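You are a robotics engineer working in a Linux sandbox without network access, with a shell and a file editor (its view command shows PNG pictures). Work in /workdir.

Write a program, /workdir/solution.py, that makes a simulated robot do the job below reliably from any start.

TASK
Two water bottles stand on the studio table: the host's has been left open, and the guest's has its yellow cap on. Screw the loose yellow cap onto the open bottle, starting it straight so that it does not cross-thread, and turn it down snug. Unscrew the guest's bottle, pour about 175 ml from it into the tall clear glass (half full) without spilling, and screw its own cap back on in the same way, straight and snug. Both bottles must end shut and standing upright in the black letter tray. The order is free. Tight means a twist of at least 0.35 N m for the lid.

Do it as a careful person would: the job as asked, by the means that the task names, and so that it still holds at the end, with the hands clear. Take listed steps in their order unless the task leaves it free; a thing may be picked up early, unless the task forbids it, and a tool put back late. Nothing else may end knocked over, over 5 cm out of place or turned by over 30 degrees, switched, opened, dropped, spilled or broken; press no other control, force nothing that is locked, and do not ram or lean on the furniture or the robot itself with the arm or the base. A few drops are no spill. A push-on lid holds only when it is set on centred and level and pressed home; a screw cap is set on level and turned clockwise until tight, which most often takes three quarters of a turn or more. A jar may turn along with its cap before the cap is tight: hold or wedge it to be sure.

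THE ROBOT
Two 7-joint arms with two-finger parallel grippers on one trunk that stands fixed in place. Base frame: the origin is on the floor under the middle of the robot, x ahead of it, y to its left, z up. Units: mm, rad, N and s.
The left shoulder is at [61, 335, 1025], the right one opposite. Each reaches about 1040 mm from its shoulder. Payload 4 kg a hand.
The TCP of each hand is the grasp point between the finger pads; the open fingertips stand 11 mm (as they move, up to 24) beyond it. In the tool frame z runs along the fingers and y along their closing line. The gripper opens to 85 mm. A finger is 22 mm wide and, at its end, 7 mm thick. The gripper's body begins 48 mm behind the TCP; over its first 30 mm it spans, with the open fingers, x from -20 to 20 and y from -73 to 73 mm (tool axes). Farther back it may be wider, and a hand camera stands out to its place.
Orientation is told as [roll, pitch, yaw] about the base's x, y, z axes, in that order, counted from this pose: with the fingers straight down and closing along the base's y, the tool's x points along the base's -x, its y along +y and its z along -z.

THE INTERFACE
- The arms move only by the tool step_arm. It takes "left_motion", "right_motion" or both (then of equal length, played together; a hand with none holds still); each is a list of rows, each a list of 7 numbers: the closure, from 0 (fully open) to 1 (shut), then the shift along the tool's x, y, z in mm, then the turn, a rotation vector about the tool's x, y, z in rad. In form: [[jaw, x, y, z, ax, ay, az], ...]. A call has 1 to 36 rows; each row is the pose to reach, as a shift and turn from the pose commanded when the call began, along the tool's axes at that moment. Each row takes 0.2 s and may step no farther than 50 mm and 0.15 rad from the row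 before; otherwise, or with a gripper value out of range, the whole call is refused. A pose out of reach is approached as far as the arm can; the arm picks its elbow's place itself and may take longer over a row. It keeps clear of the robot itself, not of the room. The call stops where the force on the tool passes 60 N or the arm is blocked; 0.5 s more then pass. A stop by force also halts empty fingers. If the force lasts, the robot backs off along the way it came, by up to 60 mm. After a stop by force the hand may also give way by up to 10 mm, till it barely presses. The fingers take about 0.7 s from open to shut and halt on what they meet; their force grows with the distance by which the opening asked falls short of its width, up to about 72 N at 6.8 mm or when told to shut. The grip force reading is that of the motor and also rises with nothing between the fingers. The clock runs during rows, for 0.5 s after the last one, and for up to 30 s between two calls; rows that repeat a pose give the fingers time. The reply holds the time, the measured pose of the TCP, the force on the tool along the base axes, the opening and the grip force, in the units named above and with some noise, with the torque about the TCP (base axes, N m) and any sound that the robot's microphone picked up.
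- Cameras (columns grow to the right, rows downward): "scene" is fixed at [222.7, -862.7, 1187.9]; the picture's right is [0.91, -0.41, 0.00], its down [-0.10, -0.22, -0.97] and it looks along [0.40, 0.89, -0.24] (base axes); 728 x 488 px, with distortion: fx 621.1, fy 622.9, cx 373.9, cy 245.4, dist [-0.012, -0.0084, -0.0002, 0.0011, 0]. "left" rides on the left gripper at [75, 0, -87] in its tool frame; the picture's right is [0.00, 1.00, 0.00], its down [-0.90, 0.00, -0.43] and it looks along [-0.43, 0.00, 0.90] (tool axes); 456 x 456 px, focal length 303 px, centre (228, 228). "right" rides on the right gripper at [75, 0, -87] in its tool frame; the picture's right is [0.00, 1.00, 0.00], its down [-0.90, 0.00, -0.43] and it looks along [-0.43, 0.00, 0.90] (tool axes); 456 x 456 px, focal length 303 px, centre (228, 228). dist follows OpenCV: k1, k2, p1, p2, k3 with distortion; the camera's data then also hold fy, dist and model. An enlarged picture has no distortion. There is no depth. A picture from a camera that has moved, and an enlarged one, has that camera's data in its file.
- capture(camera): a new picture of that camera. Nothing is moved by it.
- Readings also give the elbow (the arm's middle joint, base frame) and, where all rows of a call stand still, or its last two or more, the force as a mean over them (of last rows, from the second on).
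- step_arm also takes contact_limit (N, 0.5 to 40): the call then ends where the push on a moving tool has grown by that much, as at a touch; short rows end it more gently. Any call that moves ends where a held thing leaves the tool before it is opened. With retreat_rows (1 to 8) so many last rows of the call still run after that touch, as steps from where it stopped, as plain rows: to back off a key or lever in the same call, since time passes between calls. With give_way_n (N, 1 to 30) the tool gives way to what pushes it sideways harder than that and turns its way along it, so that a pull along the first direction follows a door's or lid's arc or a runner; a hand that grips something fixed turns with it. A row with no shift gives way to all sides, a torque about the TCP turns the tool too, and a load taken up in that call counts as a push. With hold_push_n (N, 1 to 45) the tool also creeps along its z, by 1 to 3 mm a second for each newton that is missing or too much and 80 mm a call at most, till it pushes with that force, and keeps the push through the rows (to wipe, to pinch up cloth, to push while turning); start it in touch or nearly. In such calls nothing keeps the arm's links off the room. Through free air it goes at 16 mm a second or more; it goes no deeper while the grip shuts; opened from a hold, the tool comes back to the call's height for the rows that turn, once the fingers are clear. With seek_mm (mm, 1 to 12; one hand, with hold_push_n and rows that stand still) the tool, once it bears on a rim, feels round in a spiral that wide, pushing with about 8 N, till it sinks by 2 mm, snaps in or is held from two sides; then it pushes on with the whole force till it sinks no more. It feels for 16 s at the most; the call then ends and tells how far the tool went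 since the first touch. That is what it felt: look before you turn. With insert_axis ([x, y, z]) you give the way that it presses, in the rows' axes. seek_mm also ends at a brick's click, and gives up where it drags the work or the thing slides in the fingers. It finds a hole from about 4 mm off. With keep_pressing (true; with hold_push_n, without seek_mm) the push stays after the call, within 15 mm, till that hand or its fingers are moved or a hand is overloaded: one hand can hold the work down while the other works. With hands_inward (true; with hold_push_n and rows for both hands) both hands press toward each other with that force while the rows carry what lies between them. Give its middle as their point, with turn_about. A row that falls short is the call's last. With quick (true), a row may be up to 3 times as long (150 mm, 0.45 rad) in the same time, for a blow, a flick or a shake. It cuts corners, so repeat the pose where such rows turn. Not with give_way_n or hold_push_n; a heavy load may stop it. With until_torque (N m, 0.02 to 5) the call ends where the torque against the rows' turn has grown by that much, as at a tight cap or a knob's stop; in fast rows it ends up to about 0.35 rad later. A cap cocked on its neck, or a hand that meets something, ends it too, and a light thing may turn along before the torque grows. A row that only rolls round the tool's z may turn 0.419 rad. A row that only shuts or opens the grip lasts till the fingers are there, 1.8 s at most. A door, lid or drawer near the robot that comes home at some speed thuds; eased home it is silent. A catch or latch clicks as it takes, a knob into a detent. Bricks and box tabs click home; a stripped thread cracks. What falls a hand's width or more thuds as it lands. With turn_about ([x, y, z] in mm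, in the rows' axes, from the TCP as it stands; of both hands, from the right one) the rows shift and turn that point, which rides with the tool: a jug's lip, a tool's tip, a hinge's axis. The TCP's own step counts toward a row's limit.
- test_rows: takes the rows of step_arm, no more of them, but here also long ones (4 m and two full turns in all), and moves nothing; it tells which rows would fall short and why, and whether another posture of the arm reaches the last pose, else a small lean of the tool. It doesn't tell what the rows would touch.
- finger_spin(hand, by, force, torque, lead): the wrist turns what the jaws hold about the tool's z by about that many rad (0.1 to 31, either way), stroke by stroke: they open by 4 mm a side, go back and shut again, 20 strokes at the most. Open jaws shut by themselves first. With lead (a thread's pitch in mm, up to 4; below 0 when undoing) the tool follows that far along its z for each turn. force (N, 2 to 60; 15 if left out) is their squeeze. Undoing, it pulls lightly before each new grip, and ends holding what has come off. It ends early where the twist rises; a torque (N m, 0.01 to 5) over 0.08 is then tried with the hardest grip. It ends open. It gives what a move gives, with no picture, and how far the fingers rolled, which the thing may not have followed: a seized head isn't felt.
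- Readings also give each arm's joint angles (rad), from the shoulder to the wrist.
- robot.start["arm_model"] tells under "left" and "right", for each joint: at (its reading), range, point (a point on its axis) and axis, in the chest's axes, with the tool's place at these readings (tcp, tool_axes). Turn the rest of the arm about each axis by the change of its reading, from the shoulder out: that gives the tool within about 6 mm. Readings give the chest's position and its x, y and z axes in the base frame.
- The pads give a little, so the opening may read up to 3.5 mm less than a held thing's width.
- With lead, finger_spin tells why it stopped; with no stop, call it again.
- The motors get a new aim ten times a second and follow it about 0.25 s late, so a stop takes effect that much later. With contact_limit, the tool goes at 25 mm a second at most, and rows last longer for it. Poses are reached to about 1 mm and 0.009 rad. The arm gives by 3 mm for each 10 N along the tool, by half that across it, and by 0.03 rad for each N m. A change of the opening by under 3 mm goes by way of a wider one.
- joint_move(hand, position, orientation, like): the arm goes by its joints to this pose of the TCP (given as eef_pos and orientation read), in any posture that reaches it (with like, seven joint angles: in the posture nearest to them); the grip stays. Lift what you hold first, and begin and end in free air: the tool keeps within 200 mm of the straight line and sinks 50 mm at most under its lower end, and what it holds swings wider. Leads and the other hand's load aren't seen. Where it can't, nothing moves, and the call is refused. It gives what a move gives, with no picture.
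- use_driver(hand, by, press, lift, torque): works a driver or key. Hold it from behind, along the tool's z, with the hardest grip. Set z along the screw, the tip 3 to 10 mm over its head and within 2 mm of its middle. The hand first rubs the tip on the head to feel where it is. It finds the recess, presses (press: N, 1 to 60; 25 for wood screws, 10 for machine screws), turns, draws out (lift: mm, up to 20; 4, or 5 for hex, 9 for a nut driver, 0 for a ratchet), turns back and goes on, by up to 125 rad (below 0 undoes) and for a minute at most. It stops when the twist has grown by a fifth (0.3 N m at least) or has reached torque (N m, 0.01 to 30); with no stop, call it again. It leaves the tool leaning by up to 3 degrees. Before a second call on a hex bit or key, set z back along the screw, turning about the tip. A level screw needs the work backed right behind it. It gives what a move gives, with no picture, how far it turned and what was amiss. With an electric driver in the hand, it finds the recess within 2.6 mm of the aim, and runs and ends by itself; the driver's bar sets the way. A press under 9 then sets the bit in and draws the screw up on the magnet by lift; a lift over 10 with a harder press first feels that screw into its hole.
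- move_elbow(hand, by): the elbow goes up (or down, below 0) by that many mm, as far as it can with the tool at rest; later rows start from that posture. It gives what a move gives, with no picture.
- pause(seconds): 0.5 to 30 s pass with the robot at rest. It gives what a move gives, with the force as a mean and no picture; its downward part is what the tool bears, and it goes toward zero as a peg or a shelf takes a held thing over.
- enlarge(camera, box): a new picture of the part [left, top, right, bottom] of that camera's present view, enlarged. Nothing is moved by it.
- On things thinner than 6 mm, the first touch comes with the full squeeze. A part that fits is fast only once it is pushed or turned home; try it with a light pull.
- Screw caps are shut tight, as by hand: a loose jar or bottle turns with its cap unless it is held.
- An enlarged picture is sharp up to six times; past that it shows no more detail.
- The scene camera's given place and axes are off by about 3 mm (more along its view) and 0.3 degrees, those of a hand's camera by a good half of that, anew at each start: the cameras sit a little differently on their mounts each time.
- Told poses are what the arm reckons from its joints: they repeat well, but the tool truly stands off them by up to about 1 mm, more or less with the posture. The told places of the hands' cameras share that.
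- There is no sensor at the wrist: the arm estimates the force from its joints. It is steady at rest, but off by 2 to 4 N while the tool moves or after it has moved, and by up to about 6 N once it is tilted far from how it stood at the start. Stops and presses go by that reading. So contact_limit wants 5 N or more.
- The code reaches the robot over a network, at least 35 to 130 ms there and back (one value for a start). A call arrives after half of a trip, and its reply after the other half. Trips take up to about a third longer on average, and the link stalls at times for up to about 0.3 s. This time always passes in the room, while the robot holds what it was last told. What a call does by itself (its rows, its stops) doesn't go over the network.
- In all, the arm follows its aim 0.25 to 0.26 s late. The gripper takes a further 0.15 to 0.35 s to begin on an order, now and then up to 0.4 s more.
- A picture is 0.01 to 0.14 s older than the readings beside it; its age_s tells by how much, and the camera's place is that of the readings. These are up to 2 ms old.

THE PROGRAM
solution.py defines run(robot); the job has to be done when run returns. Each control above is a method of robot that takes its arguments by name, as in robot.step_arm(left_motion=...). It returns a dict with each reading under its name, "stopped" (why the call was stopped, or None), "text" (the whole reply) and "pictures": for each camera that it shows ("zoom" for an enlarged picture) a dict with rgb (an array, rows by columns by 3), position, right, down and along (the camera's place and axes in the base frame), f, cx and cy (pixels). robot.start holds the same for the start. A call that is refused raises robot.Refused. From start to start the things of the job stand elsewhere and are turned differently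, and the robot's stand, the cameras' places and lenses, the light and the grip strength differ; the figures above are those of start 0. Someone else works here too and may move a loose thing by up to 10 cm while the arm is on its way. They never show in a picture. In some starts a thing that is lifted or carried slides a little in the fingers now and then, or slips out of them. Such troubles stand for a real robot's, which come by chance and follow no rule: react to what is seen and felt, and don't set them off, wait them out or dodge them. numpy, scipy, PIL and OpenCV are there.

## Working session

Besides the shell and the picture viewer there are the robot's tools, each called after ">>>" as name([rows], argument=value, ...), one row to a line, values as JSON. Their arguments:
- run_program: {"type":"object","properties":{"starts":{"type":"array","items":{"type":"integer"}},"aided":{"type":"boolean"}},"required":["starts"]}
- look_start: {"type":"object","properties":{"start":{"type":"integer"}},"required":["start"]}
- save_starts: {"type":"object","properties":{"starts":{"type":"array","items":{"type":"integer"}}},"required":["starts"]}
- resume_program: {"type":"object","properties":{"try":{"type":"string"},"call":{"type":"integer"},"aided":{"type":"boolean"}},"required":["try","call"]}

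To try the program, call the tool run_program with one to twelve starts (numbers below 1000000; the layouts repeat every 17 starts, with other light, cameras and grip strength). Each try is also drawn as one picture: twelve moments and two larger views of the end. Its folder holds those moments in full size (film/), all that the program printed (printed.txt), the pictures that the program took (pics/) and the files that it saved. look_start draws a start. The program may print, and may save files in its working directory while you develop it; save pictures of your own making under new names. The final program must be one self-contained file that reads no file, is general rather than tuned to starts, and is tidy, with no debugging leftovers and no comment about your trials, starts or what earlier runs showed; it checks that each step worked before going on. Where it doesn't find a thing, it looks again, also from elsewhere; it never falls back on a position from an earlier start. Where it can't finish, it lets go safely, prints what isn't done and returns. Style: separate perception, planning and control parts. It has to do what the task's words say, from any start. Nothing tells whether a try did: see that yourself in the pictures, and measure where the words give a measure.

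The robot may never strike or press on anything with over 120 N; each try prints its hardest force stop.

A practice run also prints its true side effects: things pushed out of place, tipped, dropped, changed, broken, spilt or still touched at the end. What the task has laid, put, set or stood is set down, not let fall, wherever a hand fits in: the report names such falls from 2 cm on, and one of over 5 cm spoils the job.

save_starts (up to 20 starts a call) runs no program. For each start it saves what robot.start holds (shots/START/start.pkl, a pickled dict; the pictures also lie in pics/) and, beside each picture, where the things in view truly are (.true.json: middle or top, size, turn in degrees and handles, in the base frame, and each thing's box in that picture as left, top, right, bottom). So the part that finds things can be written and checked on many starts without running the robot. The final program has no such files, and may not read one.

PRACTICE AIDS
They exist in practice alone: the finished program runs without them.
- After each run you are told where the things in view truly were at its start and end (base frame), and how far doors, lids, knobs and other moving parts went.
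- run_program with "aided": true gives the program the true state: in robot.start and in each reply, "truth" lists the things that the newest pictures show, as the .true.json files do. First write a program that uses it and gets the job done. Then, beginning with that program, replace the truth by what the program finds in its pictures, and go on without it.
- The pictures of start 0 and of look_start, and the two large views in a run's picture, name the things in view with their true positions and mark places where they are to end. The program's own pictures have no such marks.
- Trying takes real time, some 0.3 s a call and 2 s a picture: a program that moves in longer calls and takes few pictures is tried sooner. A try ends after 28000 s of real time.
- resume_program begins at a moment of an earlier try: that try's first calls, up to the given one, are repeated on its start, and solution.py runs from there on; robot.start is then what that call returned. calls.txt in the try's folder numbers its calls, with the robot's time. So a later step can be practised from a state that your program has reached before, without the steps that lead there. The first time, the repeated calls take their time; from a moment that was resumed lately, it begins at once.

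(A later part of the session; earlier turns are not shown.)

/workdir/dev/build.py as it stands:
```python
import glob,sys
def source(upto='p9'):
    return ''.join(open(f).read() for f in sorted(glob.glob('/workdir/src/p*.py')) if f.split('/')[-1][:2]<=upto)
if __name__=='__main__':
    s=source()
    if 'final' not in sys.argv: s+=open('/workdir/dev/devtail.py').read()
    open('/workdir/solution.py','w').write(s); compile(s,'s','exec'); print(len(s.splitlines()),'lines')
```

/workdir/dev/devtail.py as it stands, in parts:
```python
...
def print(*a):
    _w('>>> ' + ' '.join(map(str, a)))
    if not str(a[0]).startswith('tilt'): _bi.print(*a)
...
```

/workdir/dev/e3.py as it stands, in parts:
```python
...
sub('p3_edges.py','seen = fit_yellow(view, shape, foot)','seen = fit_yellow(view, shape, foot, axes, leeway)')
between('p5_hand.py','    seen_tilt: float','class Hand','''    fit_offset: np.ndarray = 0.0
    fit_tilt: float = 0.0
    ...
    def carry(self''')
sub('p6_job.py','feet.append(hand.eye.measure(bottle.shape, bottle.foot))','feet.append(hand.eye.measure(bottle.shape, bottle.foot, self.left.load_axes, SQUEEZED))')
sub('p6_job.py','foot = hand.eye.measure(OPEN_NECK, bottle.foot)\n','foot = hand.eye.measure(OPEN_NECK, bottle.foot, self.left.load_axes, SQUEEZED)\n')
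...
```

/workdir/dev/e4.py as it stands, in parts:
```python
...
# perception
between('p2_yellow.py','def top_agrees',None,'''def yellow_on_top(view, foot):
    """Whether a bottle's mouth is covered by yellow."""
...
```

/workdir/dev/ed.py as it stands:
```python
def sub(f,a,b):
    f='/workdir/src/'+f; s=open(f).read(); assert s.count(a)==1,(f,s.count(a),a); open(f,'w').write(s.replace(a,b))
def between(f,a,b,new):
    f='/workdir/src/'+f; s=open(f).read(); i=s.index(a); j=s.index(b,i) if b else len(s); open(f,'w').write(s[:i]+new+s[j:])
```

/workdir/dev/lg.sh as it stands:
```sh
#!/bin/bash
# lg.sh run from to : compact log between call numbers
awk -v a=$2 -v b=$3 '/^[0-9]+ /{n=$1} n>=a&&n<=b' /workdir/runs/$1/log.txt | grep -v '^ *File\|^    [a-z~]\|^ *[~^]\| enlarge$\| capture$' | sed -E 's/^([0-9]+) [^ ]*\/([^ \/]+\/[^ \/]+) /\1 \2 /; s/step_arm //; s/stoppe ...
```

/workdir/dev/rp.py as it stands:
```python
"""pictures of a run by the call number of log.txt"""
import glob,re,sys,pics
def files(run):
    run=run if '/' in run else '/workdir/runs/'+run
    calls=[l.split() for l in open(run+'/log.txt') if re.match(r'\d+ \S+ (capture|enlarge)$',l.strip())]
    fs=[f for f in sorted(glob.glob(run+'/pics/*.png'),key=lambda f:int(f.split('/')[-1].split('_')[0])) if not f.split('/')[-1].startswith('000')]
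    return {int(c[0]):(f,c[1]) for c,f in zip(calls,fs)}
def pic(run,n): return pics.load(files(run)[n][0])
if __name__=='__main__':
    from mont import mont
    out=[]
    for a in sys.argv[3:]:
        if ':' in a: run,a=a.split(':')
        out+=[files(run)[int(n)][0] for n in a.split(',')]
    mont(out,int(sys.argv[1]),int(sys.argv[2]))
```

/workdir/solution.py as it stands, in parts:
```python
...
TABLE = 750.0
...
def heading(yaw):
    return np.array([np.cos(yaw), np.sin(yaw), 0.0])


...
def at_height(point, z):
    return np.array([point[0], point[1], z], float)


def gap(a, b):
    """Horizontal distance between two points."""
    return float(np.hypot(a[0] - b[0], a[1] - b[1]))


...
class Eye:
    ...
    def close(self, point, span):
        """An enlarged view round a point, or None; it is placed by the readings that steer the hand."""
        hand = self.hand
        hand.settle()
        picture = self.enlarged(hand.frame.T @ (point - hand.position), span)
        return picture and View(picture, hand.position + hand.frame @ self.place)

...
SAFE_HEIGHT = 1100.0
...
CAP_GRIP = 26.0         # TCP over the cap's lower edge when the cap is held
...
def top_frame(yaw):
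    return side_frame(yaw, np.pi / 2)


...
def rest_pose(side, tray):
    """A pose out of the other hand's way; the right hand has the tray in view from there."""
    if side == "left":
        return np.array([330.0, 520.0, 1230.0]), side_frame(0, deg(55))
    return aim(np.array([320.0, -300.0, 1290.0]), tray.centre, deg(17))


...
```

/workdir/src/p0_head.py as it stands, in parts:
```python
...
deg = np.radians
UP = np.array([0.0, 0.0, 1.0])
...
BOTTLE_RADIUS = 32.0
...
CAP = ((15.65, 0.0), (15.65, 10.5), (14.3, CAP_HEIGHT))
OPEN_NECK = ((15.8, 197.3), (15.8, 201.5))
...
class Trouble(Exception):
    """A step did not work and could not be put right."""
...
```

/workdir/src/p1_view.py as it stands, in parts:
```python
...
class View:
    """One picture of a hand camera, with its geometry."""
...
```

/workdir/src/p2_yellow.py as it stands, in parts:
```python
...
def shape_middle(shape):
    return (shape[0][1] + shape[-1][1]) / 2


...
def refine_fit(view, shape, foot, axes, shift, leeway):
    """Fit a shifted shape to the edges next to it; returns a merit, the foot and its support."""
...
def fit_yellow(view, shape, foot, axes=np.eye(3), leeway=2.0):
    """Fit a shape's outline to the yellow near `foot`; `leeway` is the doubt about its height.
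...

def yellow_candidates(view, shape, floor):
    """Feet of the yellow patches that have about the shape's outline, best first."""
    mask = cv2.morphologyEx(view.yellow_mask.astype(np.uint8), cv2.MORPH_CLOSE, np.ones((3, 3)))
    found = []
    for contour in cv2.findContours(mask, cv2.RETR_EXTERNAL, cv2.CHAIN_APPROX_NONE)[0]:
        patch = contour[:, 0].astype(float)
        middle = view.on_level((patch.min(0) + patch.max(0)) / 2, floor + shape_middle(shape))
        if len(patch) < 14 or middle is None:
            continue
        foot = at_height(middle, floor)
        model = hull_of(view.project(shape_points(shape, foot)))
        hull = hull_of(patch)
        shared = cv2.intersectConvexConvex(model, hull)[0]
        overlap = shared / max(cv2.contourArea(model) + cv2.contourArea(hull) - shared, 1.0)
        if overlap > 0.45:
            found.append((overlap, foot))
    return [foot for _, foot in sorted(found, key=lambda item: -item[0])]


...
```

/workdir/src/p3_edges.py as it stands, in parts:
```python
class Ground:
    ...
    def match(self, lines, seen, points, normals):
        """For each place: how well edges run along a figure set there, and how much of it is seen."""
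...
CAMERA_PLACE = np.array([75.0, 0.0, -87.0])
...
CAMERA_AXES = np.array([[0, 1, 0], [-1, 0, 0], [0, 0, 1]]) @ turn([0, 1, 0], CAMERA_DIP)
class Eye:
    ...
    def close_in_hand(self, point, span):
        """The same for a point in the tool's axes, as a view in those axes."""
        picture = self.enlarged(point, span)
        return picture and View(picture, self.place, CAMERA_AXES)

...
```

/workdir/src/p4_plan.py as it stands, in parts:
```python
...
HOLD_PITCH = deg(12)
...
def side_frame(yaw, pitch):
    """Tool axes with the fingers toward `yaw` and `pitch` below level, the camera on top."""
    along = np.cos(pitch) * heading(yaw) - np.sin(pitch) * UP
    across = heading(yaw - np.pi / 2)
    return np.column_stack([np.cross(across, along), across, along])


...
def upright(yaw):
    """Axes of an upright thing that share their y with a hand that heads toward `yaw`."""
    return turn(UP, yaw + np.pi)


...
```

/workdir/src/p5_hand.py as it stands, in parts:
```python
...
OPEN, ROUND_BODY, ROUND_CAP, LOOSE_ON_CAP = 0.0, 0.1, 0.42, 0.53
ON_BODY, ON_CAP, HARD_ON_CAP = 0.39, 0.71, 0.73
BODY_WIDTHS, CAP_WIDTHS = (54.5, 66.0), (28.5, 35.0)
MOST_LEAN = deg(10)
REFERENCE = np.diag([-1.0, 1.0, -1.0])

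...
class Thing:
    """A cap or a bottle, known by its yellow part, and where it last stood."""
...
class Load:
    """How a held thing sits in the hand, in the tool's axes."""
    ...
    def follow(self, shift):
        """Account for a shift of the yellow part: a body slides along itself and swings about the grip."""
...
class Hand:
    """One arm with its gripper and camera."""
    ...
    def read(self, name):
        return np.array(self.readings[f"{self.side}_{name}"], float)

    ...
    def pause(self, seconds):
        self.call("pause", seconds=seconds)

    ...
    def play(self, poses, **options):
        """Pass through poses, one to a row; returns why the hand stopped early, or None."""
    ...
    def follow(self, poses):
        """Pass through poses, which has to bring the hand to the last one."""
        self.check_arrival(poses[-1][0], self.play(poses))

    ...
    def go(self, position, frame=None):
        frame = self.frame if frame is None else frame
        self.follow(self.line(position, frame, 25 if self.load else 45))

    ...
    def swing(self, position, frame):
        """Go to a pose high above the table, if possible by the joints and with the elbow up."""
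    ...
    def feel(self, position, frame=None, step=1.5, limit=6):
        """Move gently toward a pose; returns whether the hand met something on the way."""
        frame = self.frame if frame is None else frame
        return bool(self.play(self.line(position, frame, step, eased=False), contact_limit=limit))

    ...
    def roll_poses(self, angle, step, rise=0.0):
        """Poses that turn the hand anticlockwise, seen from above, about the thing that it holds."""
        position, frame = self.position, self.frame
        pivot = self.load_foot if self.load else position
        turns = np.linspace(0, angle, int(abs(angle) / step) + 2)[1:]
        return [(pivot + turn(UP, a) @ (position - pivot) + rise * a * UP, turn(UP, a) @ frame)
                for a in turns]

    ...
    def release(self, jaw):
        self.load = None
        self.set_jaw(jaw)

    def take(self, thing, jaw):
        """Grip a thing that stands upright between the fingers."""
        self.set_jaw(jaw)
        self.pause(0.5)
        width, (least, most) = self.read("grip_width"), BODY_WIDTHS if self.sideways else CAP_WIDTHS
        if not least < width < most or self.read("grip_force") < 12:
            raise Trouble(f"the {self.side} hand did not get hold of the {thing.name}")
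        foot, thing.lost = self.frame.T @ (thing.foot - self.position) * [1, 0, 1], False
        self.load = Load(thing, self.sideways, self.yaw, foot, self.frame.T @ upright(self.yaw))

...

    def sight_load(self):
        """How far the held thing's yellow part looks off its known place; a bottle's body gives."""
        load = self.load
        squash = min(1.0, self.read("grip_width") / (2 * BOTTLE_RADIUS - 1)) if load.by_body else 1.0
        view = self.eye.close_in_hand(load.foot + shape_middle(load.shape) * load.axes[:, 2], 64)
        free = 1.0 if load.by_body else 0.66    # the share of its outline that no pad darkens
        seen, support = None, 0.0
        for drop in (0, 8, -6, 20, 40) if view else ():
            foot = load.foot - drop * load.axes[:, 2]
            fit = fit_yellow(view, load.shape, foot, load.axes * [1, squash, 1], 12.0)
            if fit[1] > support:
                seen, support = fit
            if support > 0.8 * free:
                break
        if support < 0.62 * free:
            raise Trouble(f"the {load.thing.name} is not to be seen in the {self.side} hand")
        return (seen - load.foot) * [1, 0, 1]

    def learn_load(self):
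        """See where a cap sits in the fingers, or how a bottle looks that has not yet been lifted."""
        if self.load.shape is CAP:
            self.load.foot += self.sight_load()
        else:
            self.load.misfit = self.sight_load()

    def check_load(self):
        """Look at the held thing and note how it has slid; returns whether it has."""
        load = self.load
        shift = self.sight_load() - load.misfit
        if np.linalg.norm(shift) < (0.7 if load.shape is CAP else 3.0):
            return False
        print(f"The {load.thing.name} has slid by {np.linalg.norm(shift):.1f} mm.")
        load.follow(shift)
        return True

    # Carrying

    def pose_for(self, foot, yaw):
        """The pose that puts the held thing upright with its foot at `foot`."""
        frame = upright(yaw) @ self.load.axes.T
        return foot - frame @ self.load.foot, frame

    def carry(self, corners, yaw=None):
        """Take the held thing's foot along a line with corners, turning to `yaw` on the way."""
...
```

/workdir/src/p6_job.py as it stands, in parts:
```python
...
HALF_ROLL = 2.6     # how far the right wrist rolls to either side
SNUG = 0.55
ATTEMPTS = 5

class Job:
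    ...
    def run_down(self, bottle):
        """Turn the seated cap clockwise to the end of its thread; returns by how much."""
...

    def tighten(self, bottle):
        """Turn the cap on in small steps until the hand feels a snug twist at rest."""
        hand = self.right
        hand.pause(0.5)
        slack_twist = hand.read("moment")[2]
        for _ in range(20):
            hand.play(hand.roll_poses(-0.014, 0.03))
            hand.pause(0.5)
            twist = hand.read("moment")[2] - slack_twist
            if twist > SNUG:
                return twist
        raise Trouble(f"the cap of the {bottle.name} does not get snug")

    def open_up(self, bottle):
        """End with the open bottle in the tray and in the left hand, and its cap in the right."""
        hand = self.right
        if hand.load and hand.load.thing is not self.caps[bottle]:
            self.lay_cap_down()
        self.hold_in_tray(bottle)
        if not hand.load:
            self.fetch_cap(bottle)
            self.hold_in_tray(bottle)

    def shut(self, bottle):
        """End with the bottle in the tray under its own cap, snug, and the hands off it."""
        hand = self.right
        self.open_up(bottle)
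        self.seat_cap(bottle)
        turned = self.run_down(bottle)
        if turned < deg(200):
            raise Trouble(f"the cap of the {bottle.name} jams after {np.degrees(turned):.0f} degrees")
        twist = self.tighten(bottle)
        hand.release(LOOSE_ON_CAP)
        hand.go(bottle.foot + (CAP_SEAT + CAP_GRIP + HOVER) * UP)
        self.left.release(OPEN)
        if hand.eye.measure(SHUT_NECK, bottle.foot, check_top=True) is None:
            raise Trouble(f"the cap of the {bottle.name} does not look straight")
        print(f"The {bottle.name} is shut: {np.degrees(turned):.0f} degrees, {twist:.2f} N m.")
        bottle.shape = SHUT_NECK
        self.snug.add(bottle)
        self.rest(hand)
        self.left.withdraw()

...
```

View /tmp/m.png

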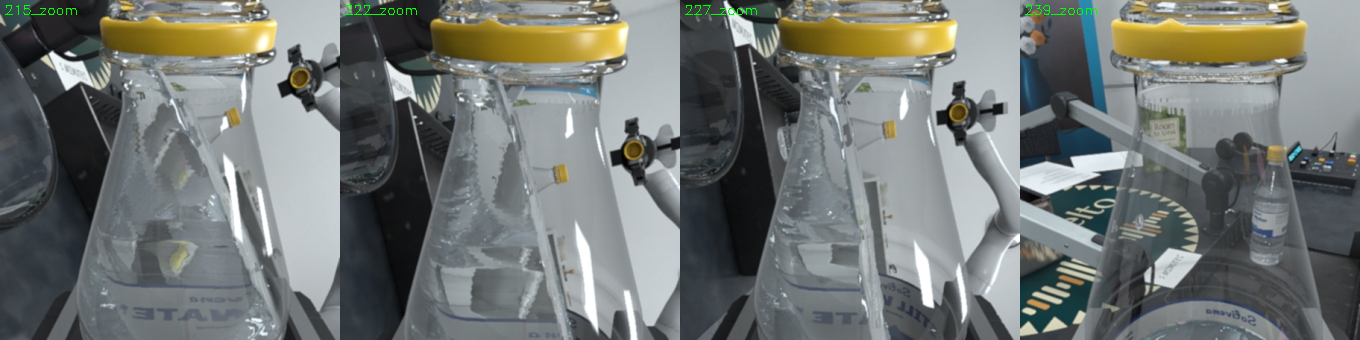

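```bash
cd /workdir/dev && cat > /tmp/e1.py <<'EOF'
import sys; sys.path.insert(0,'/workdir/dev')
from ed import *
between('p5_hand.py','''    def sight_load(self):''','''    # Carrying''','''    def sight_load(self):
        """How far the held thing's yellow part looks off its known place; a bottle's body gives."""
        load = self.load
        squash = min(1.0, self.read("grip_width") / (2 * BOTTLE_RADIUS - 1)) if load.by_body else 1.0
        known = load.foot + load.misfit
        view = self.eye.close_in_hand(known + shape_middle(load.shape) * load.axes[:, 2], 64)
        seen = view and fit_held(view, load.shape, known, load.axes * [1, squash, 1])
        if seen is None:
            raise Trouble(f"the {load.thing.name} is not to be seen in the {self.side} hand")
        return seen - known

    def learn_load(self):
        """See where a cap sits in the fingers, or how a bottle looks that has not yet been lifted."""
        if self.load.shape is CAP:
            self.load.foot += self.sight_load() * BETWEEN_PADS
        else:
            self.load.misfit = self.sight_load()

    def check_load(self):
        """Look at the held thing and note how it has slid; returns whether it has."""
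        load = self.load
        shift = self.sight_load() * BETWEEN_PADS
        if np.linalg.norm(shift) < (0.7 if load.shape is CAP else 3.0):
            return False
        print(f"The {load.thing.name} has slid by {np.linalg.norm(shift):.1f} mm.")
        load.follow(shift)
        return True

''')
sub('p5_hand.py','''MOST_LEAN = deg(10)
''','''BETWEEN_PADS = np.array([1, 0, 1])     # the tool's axes along which a held thing can slide
MOST_LEAN = deg(10)
''')
sub('p5_hand.py','''self.position) * [1, 0, 1], False''','''self.position) * BETWEEN_PADS, False''')
sub('p2_yellow.py','''def yellow_candidates(''','''def fit_held(view, shape, foot, axes):
    """The foot of a held thing that may have slid from `foot`, or None if it is not seen."""
    free = 1.0 if shape is OPEN_NECK else 0.66  # the share of its outline that no pad darkens
    seen, support = None, 0.62 * free
    for drop in (0, 8, -6, 20, 40):
        fit = fit_yellow(view, shape, foot - drop * axes[:, 2], axes, 12.0)
        if fit[1] > support:
            seen, support = fit
        if support > 0.8 * free:
            break
    if shape is OPEN_NECK:  # a glint on the ring can pass for a slide, so a tie counts as none
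        _, near, near_support = refine_fit(view, shape, foot, axes, np.zeros(3), 12.0)
        if near_support > max(support - 0.1, 0.62):
            return near
    return seen


def yellow_candidates(''')
between('p6_job.py','''    def tighten(self, bottle):''','''    def open_up''','''    def tighten(self, bottle, idle):
        """Turn the cap on in small steps until it is snug; `idle` is the moment read with no twist."""
        hand = self.right
        hand.pause(0.5)
        idle = (idle + hand.read("moment")[2]) / 2
        for needed in np.linspace(SNUG, TIGHT_ENOUGH, 20):
            hand.play(hand.roll_poses(-0.014, 0.03))
            hand.pause(0.5)
            twist = hand.read("moment")[2] - idle
            if twist > needed:
                return twist
        raise Trouble(f"the cap of the {bottle.name} does not get snug")

''')
sub('p6_job.py','''SNUG = 0.55
''','''SNUG, TIGHT_ENOUGH = 0.56, 0.42     # N m: the twist aimed at, and the least that is accepted
''')
sub('p6_job.py','''        turned = self.run_down(bottle)
''','''        idle = hand.read("moment")[2]
        turned = self.run_down(bottle)
''')
sub('p6_job.py','''self.tighten(bottle)''','''self.tighten(bottle, idle)''')
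EOF
python3 /tmp/e1.py && python3 build.py && cat > t_held.py <<'EOF'
"""replay the bottle looks of runs through fit_held"""
import rp,build,glob,sys,re,time; exec(build.source('p5'))
np.set_printoptions(precision=1,suppress=True,linewidth=190)
for run in sorted(x.split('/')[-1] for r in sys.argv[1:] for x in glob.glob(f'/workdir/runs/{r}*')):
    T=open(f'/workdir/runs/{run}/log.txt').read().splitlines(); out=[]; tr=None
    for i,l in enumerate(T):
        m=re.match(r'(\d+) \S*sight_load\S* enlarge',l)
        if not m: continue
        n=int(m[1]); nx=[x for x in T[i+1:i+8] if 'fit_yellow' in x][0]
        if nx.split()[1]!='2': continue
        v=View(rp.pic(run,n),CAMERA_PLACE,CAMERA_AXES)
        w=[float(x) for k in T[:i][::-1] for x in re.findall(r' L p\[[^\]]*\] F\[[^\]]*\] \S+ w(\S+)',k)][0]
        if 'learn' in l:
            Fr=side_frame(0,HOLD_PITCH); load=Load(None,True,0,Fr.T@(-115*UP),Fr.T@upright(0))
        known=load.foot+load.misfit; s=fit_held(v,OPEN_NECK,known,load.axes*[1,min(1,w/63),1])
        if s is None: out.append(f'{n}:None'); continue
        if 'learn' in l: load.misfit=s-known; out.append('|'); continue
        d=(s-known)*[1,0,1]
        if np.linalg.norm(d)>3: out.append(f'{n}:{d@load.axes}'); load.follow(d)
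        else: out.append(f'{np.linalg.norm(d):.1f}')
    print(run,*out)
EOF
python3 t_held.py 014 015
```

```text
1698 lines
014_start13 | 0.0 0.3 | | | 0.1 0.1 0.1 0.2 0.1 0.1 0.2 |
014_start3 | 0.3 0.4 | | | | 0.3 0.1 0.1 0.1 0.0 0.1 0.9 |
014_start5 | 0.0 1.2 | | | 1.3 0.0 197:[ 5.6  0.  -3.7] 1.3 1.2 1.2 1.2 1.3 |
014_start6 | 0.0 0.0 | | | 0.2 0.1 0.1 0.0 0.0 0.3 0.5 |
014_start7 | 0.0 0.1 | | | 0.1 194:[ 5.5  0.  -9. ] | | 0.1 0.1 0.4 0.1 0.1 0.0 0.9 |
014_start8 | 0.1 0.7 | | | 171:[  1.9   0.  -27. ] | | 0.0 0.2 0.3 0.8 0.2 0.3 0.0 |
015_start111 | 0.0 1.6 | | | 0.1 0.2 0.3 0.4 203:[-3.1 -0.  -0.4] 214:[ 5.7  0.  -2.7] 2.0 | |
015_start112 | 0.1 1.1 | | | 0.0 0.3 0.3 0.1 0.4 2.7 215:[ 4.7  0.  -0.8] |
015_start113 | 0.0 0.9 | | | 0.1 0.1 0.5 190:[-3.6 -0.  -0.4] 1.0 206:[ 4.2  0.  -0.3] 0.9 |
015_start114 | 0.1 0.2 | | | 0.1 0.2 0.1 0.3 0.4 0.2 0.1 |
015_start116 | 0.0 0.1 | | | 0.2 0.0 0.2 0.7 0.5 0.5 1.0 |
015_start117 | 0.1 37:[ 2.   0.  -3.5] | | | 0.1 0.2 0.4 0.2 0.2 0.2 0.1 |
015_start118 | 0.0 0.2 | | | 0.0 0.1 0.3 0.2 0.1 0.1 0.0 |
015_start119 | 0.1 0.1 | | | 0.0 1.1 1.1 1.1 1.2 1.0 2.0 |
015_start120 | 0.1 0.3 | | | 0.1 0.2 0.5 0.8 0.3 0.1 0.0 |
015_start121 | 0.0 0.1 | | | 0.2 1.9 2.2 2.0 1.2 230:[ 3.7  0.  -0.2] 2.2 |
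015_start123 | 0.1 0.2 | | | 0.1 0.2 0.4 0.7 0.8 0.1 0.1 |
015_start132 | 0.1 0.1 | | | 0.4 2.1 0.3 0.3 0.3 0.1 0.3 |
```

```bash
cd /workdir/dev && for a in "111 211 218" "112 212 219" "113 203 209" "121 227 238"; do set -- $a; echo "== $1"; ./lg.sh 015_start$1 $2 $3 | grep "TRUE water\|>>>\|fit_yellow\|carry L\|tilt L" | cut -c1-110; done
```

```text
== 111
   TRUE water bottle [491.0, 429.0, 919.0] tilt 55 yaw 93.0
212 pour/tilt L p[494.9 432.2 1040.2] F[1 -0 -5] Mz-0.30 w61.3 g58 t389/1855
   TRUE water bottle [496.0, 431.0, 1029.0] tilt 1 yaw 79.0
   TRUE water bottle [496.0, 432.0, 1029.0] tilt 1 yaw 79.0
   fit_yellow 2 [-113.4 0.6 20.7] d[-0.6 0.6 -4.1] sup 1.00
>>> The guest's bottle has slid by 3.8 mm.
216 fly/carry L p[507.7 238.3 1041.8] F[-0 2 -2] Mz-0.13 w61.3 g58 t398/1884
   TRUE water bottle [508.0, 237.0, 1031.0] tilt 1 yaw 72.0
217 fly/carry L p[517.6 48.2 1042.1] F[1 2 -4] Mz-0.27 w61.3 g58 t401/1893
   TRUE water bottle [518.0, 47.0, 1028.0] tilt 2 yaw 65.0
218 set_down/carry L p[519.0 48.3 897.4] F[1 1 -1] Mz-0.27 w61.3 g58 t404/1901
   TRUE water bottle [520.0, 48.0, 883.0] tilt 2 yaw 65.0
== 112
212 fly/carry L p[508.7 180.6 1040.2] F[2 -0 -5] Mz-0.06 w61.5 g47 t378/1883
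   TRUE water bottle [508.0, 182.0, 1030.0] tilt 1 yaw 6.0
213 fly/carry L p[520.1 24.3 1040.7] F[1 -1 -5] Mz-0.07 w61.5 g48 t381/1890
   TRUE water bottle [519.0, 26.0, 1031.0] tilt 1 yaw 3.0
214 set_down/carry L p[522.5 24.0 894.2] F[2 -1 -3] Mz-0.06 w61.5 g48 t383/1898
   TRUE water bottle [522.0, 26.0, 884.0] tilt 1 yaw 3.0
   TRUE water bottle [522.0, 26.0, 885.0] tilt 1 yaw 3.0
   fit_yellow 2 [-112.7 -0.6 19.5] d[0.4 -0.6 -4.7] sup 0.95
>>> The guest's bottle has slid by 4.7 mm.
   TRUE water bottle [524.0, 21.0, 885.0] tilt 2 yaw 3.0
217 set_down/carry L p[521.2 24.6 877.3] F[2 -0 -4] Mz-0.10 w61.5 g47 t385/1905
   TRUE water bottle [520.0, 27.0, 868.0] tilt 2 yaw 3.0
   TRUE water bottle [521.0, 27.0, 861.0] tilt 2 yaw 3.0
   TRUE water bottle [520.0, 30.0, 860.0] tilt 0 yaw 3.0
== 113
   TRUE water bottle [476.0, 479.0, 918.0] tilt 55 yaw -148.0
204 pour/tilt L p[481.1 484.8 1040.3] F[-2 -1 -5] Mz0.04 w63.2 g56 t366/1837
   TRUE water bottle [482.0, 484.0, 1032.0] tilt 2 yaw -145.0
   fit_yellow 2 [-113.0 -2.7 21.7] d[0.7 -2.7 1.8] sup 0.74
   fit_yellow 2 [-113.0 -2.7 21.5] d[8.6 -2.7 0.3] sup 0.75
   fit_yellow 2 [-113.0 -2.7 21.4] d[-5.2 -2.7 2.5] sup 0.77
   fit_yellow 2 [-126.4 -31.6 93.8] d[7.0 -31.4 70.5] sup 0.48
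   fit_yellow 2 [-157.4 -11.3 29.5] d[-4.3 -11.0 2.8] sup 0.21
208 fly/carry L p[500.0 268.9 1040.4] F[-2 -1 -6] Mz0.07 w63.2 g56 t376/1863
   TRUE water bottle [500.0, 268.0, 1032.0] tilt 3 yaw -155.0
209 fly/carry L p[520.6 52.0 1038.9] F[-2 -0 -5] Mz0.12 w63.2 g56 t379/1873
   TRUE water bottle [520.0, 51.0, 1030.0] tilt 2 yaw -165.0
== 121
   TRUE water bottle [543.0, 362.0, 918.0] tilt 55 yaw -102.0
228 pour/tilt L p[550.8 367.0 1041.2] F[-0 2 -2] Mz-0.04 w62.7 g62 t410/1902
   fit_yellow 2 [-111.3 0.5 20.1] d[1.5 0.5 -4.1] sup 0.80
   fit_yellow 2 [-111.3 0.5 20.1] d[9.3 0.5 -5.8] sup 0.79
   fit_yellow 2 [-111.3 0.5 20.1] d[-4.4 0.5 -2.9] sup 0.81
>>> The guest's bottle has slid by 3.7 mm.
   TRUE water bottle [551.0, 362.0, 1031.0] tilt 3 yaw -117.0
233 fly/carry L p[524.4 204.0 1040.4] F[-1 2 -0] Mz0.19 w62.7 g62 t419/1926
   TRUE water bottle [523.0, 204.0, 1031.0] tilt 2 yaw -123.0
234 fly/carry L p[495.5 48.9 1040.6] F[-0 2 -1] Mz0.07 w62.7 g62 t422/1933
   TRUE water bottle [494.0, 49.0, 1032.0] tilt 3 yaw -127.0
235 set_down/carry L p[497.5 47.4 894.3] F[-0 2 -1] Mz0.18 w62.7 g62 t425/1941
   TRUE water bottle [496.0, 47.0, 885.0] tilt 2 yaw -127.0
   TRUE water bottle [496.0, 48.0, 885.0] tilt 2 yaw -127.0
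   fit_yellow 2 [-108.6 1.1 30.5] d[3.3 1.1 1.3] sup 0.89
237 set_down/carry L p[496.7 49.1 877.4] F[0 2 -0] Mz0.09 w62.7 g62 t426/1944
   TRUE water bottle [495.0, 49.0, 868.0] tilt 2 yaw -127.0
   TRUE water bottle [495.0, 48.0, 861.0] tilt 2 yaw -127.0
```

```bash
cd /workdir/dev && cat > /tmp/e1.py <<'EOF'
import sys; sys.path.insert(0,'/workdir/dev')
from ed import *
sub('p5_hand.py','''        shift = self.sight_load() * BETWEEN_PADS
        if np.linalg.norm(shift) < (0.7 if load.shape is CAP else 3.0):
            return False
''','''        shift = self.sight_load() * BETWEEN_PADS
        doubt = 0.7 if load.shape is CAP else (3.0, 3.0, 6.0 if load.by_body else 3.0)
        if np.linalg.norm(shift / doubt) < 1:
            return False
''')
EOF
python3 /tmp/e1.py && cp -r ../src ../old/src_015 && cat > exp_lift.py <<'EOF'

def _run(robot):
    readings = dict(robot.start); hand = Hand(robot, 'right', readings); left = Hand(robot, 'left', readings)
    left.swing(*rest_pose('left', None))
    hand.release(ROUND_CAP)
    hand.swing(np.array([430., -320, 1130]), top_frame(0))
    def truth():
        T = [t for t in robot.capture(camera='right')['truth'] + robot.capture(camera='scene')['truth'] if t['name'] == 'lid' and t['centre'][2] < 800]
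        return T[0] if T else None
    t = truth(); home = at_height(t['centre'], TABLE)
    bottles = [np.array(b['centre']) for b in robot.capture(camera='scene')['truth'] if b['name'] == 'water bottle']
    cap = Thing('cap', CAP, home)
    for i in range(7):
        try:
            hand.release(ROUND_CAP)
            yaw = min(np.radians(np.arange(-150, 151, 30)), key=lambda a: -min(gap(cap.foot + 75 * heading(a), b) for b in bottles) + 10 * abs(a))
            if i == 0: hand.go(at_height(cap.foot, SAFE_HEIGHT), top_frame(yaw))
            hand.go(cap.foot + (CAP_GRIP + 30) * UP); hand.go(cap.foot + CAP_GRIP * UP)
            hand.take(cap, ON_CAP)
            hand.go(hand.position + 15 * UP); hand.go(at_height(hand.position, SAFE_HEIGHT))
            hand.go(at_height(home + [0, 150, 0], SAFE_HEIGHT)); hand.go(at_height(home, SAFE_HEIGHT))
            hand.go(home + (CAP_GRIP + 8) * UP); hand.feel(home + (CAP_GRIP - 12) * UP); hand.release(ROUND_CAP)
            hand.go(hand.position + 30 * UP); cap.foot = at_height(truth()['centre'], TABLE)
        except Trouble as e:
            p = hand.position; hand.pause(2); hand.release(ROUND_CAP); hand.go(at_height(p, SAFE_HEIGHT)); t = truth()
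            print(i, e, p - home, t and (np.array(t['centre']) - home, t['tilt']))
            if not t or t['tilt'] > 10:
                if t: hand.go(at_height(t['centre'], SAFE_HEIGHT)); hand.eye.close(np.array(t['centre']), 64)
                return
            cap.foot = at_height(t['centre'], TABLE)
            if min(gap(cap.foot, b) for b in bottles) < 85: return
            hand.go(at_height(cap.foot, SAFE_HEIGHT))
EOF
python3 build.py && cat exp_lift.py >> ../solution.py && python3 -c "compile(open('/workdir/solution.py').read(),'s','exec')"
```

```text
1699 lines
```

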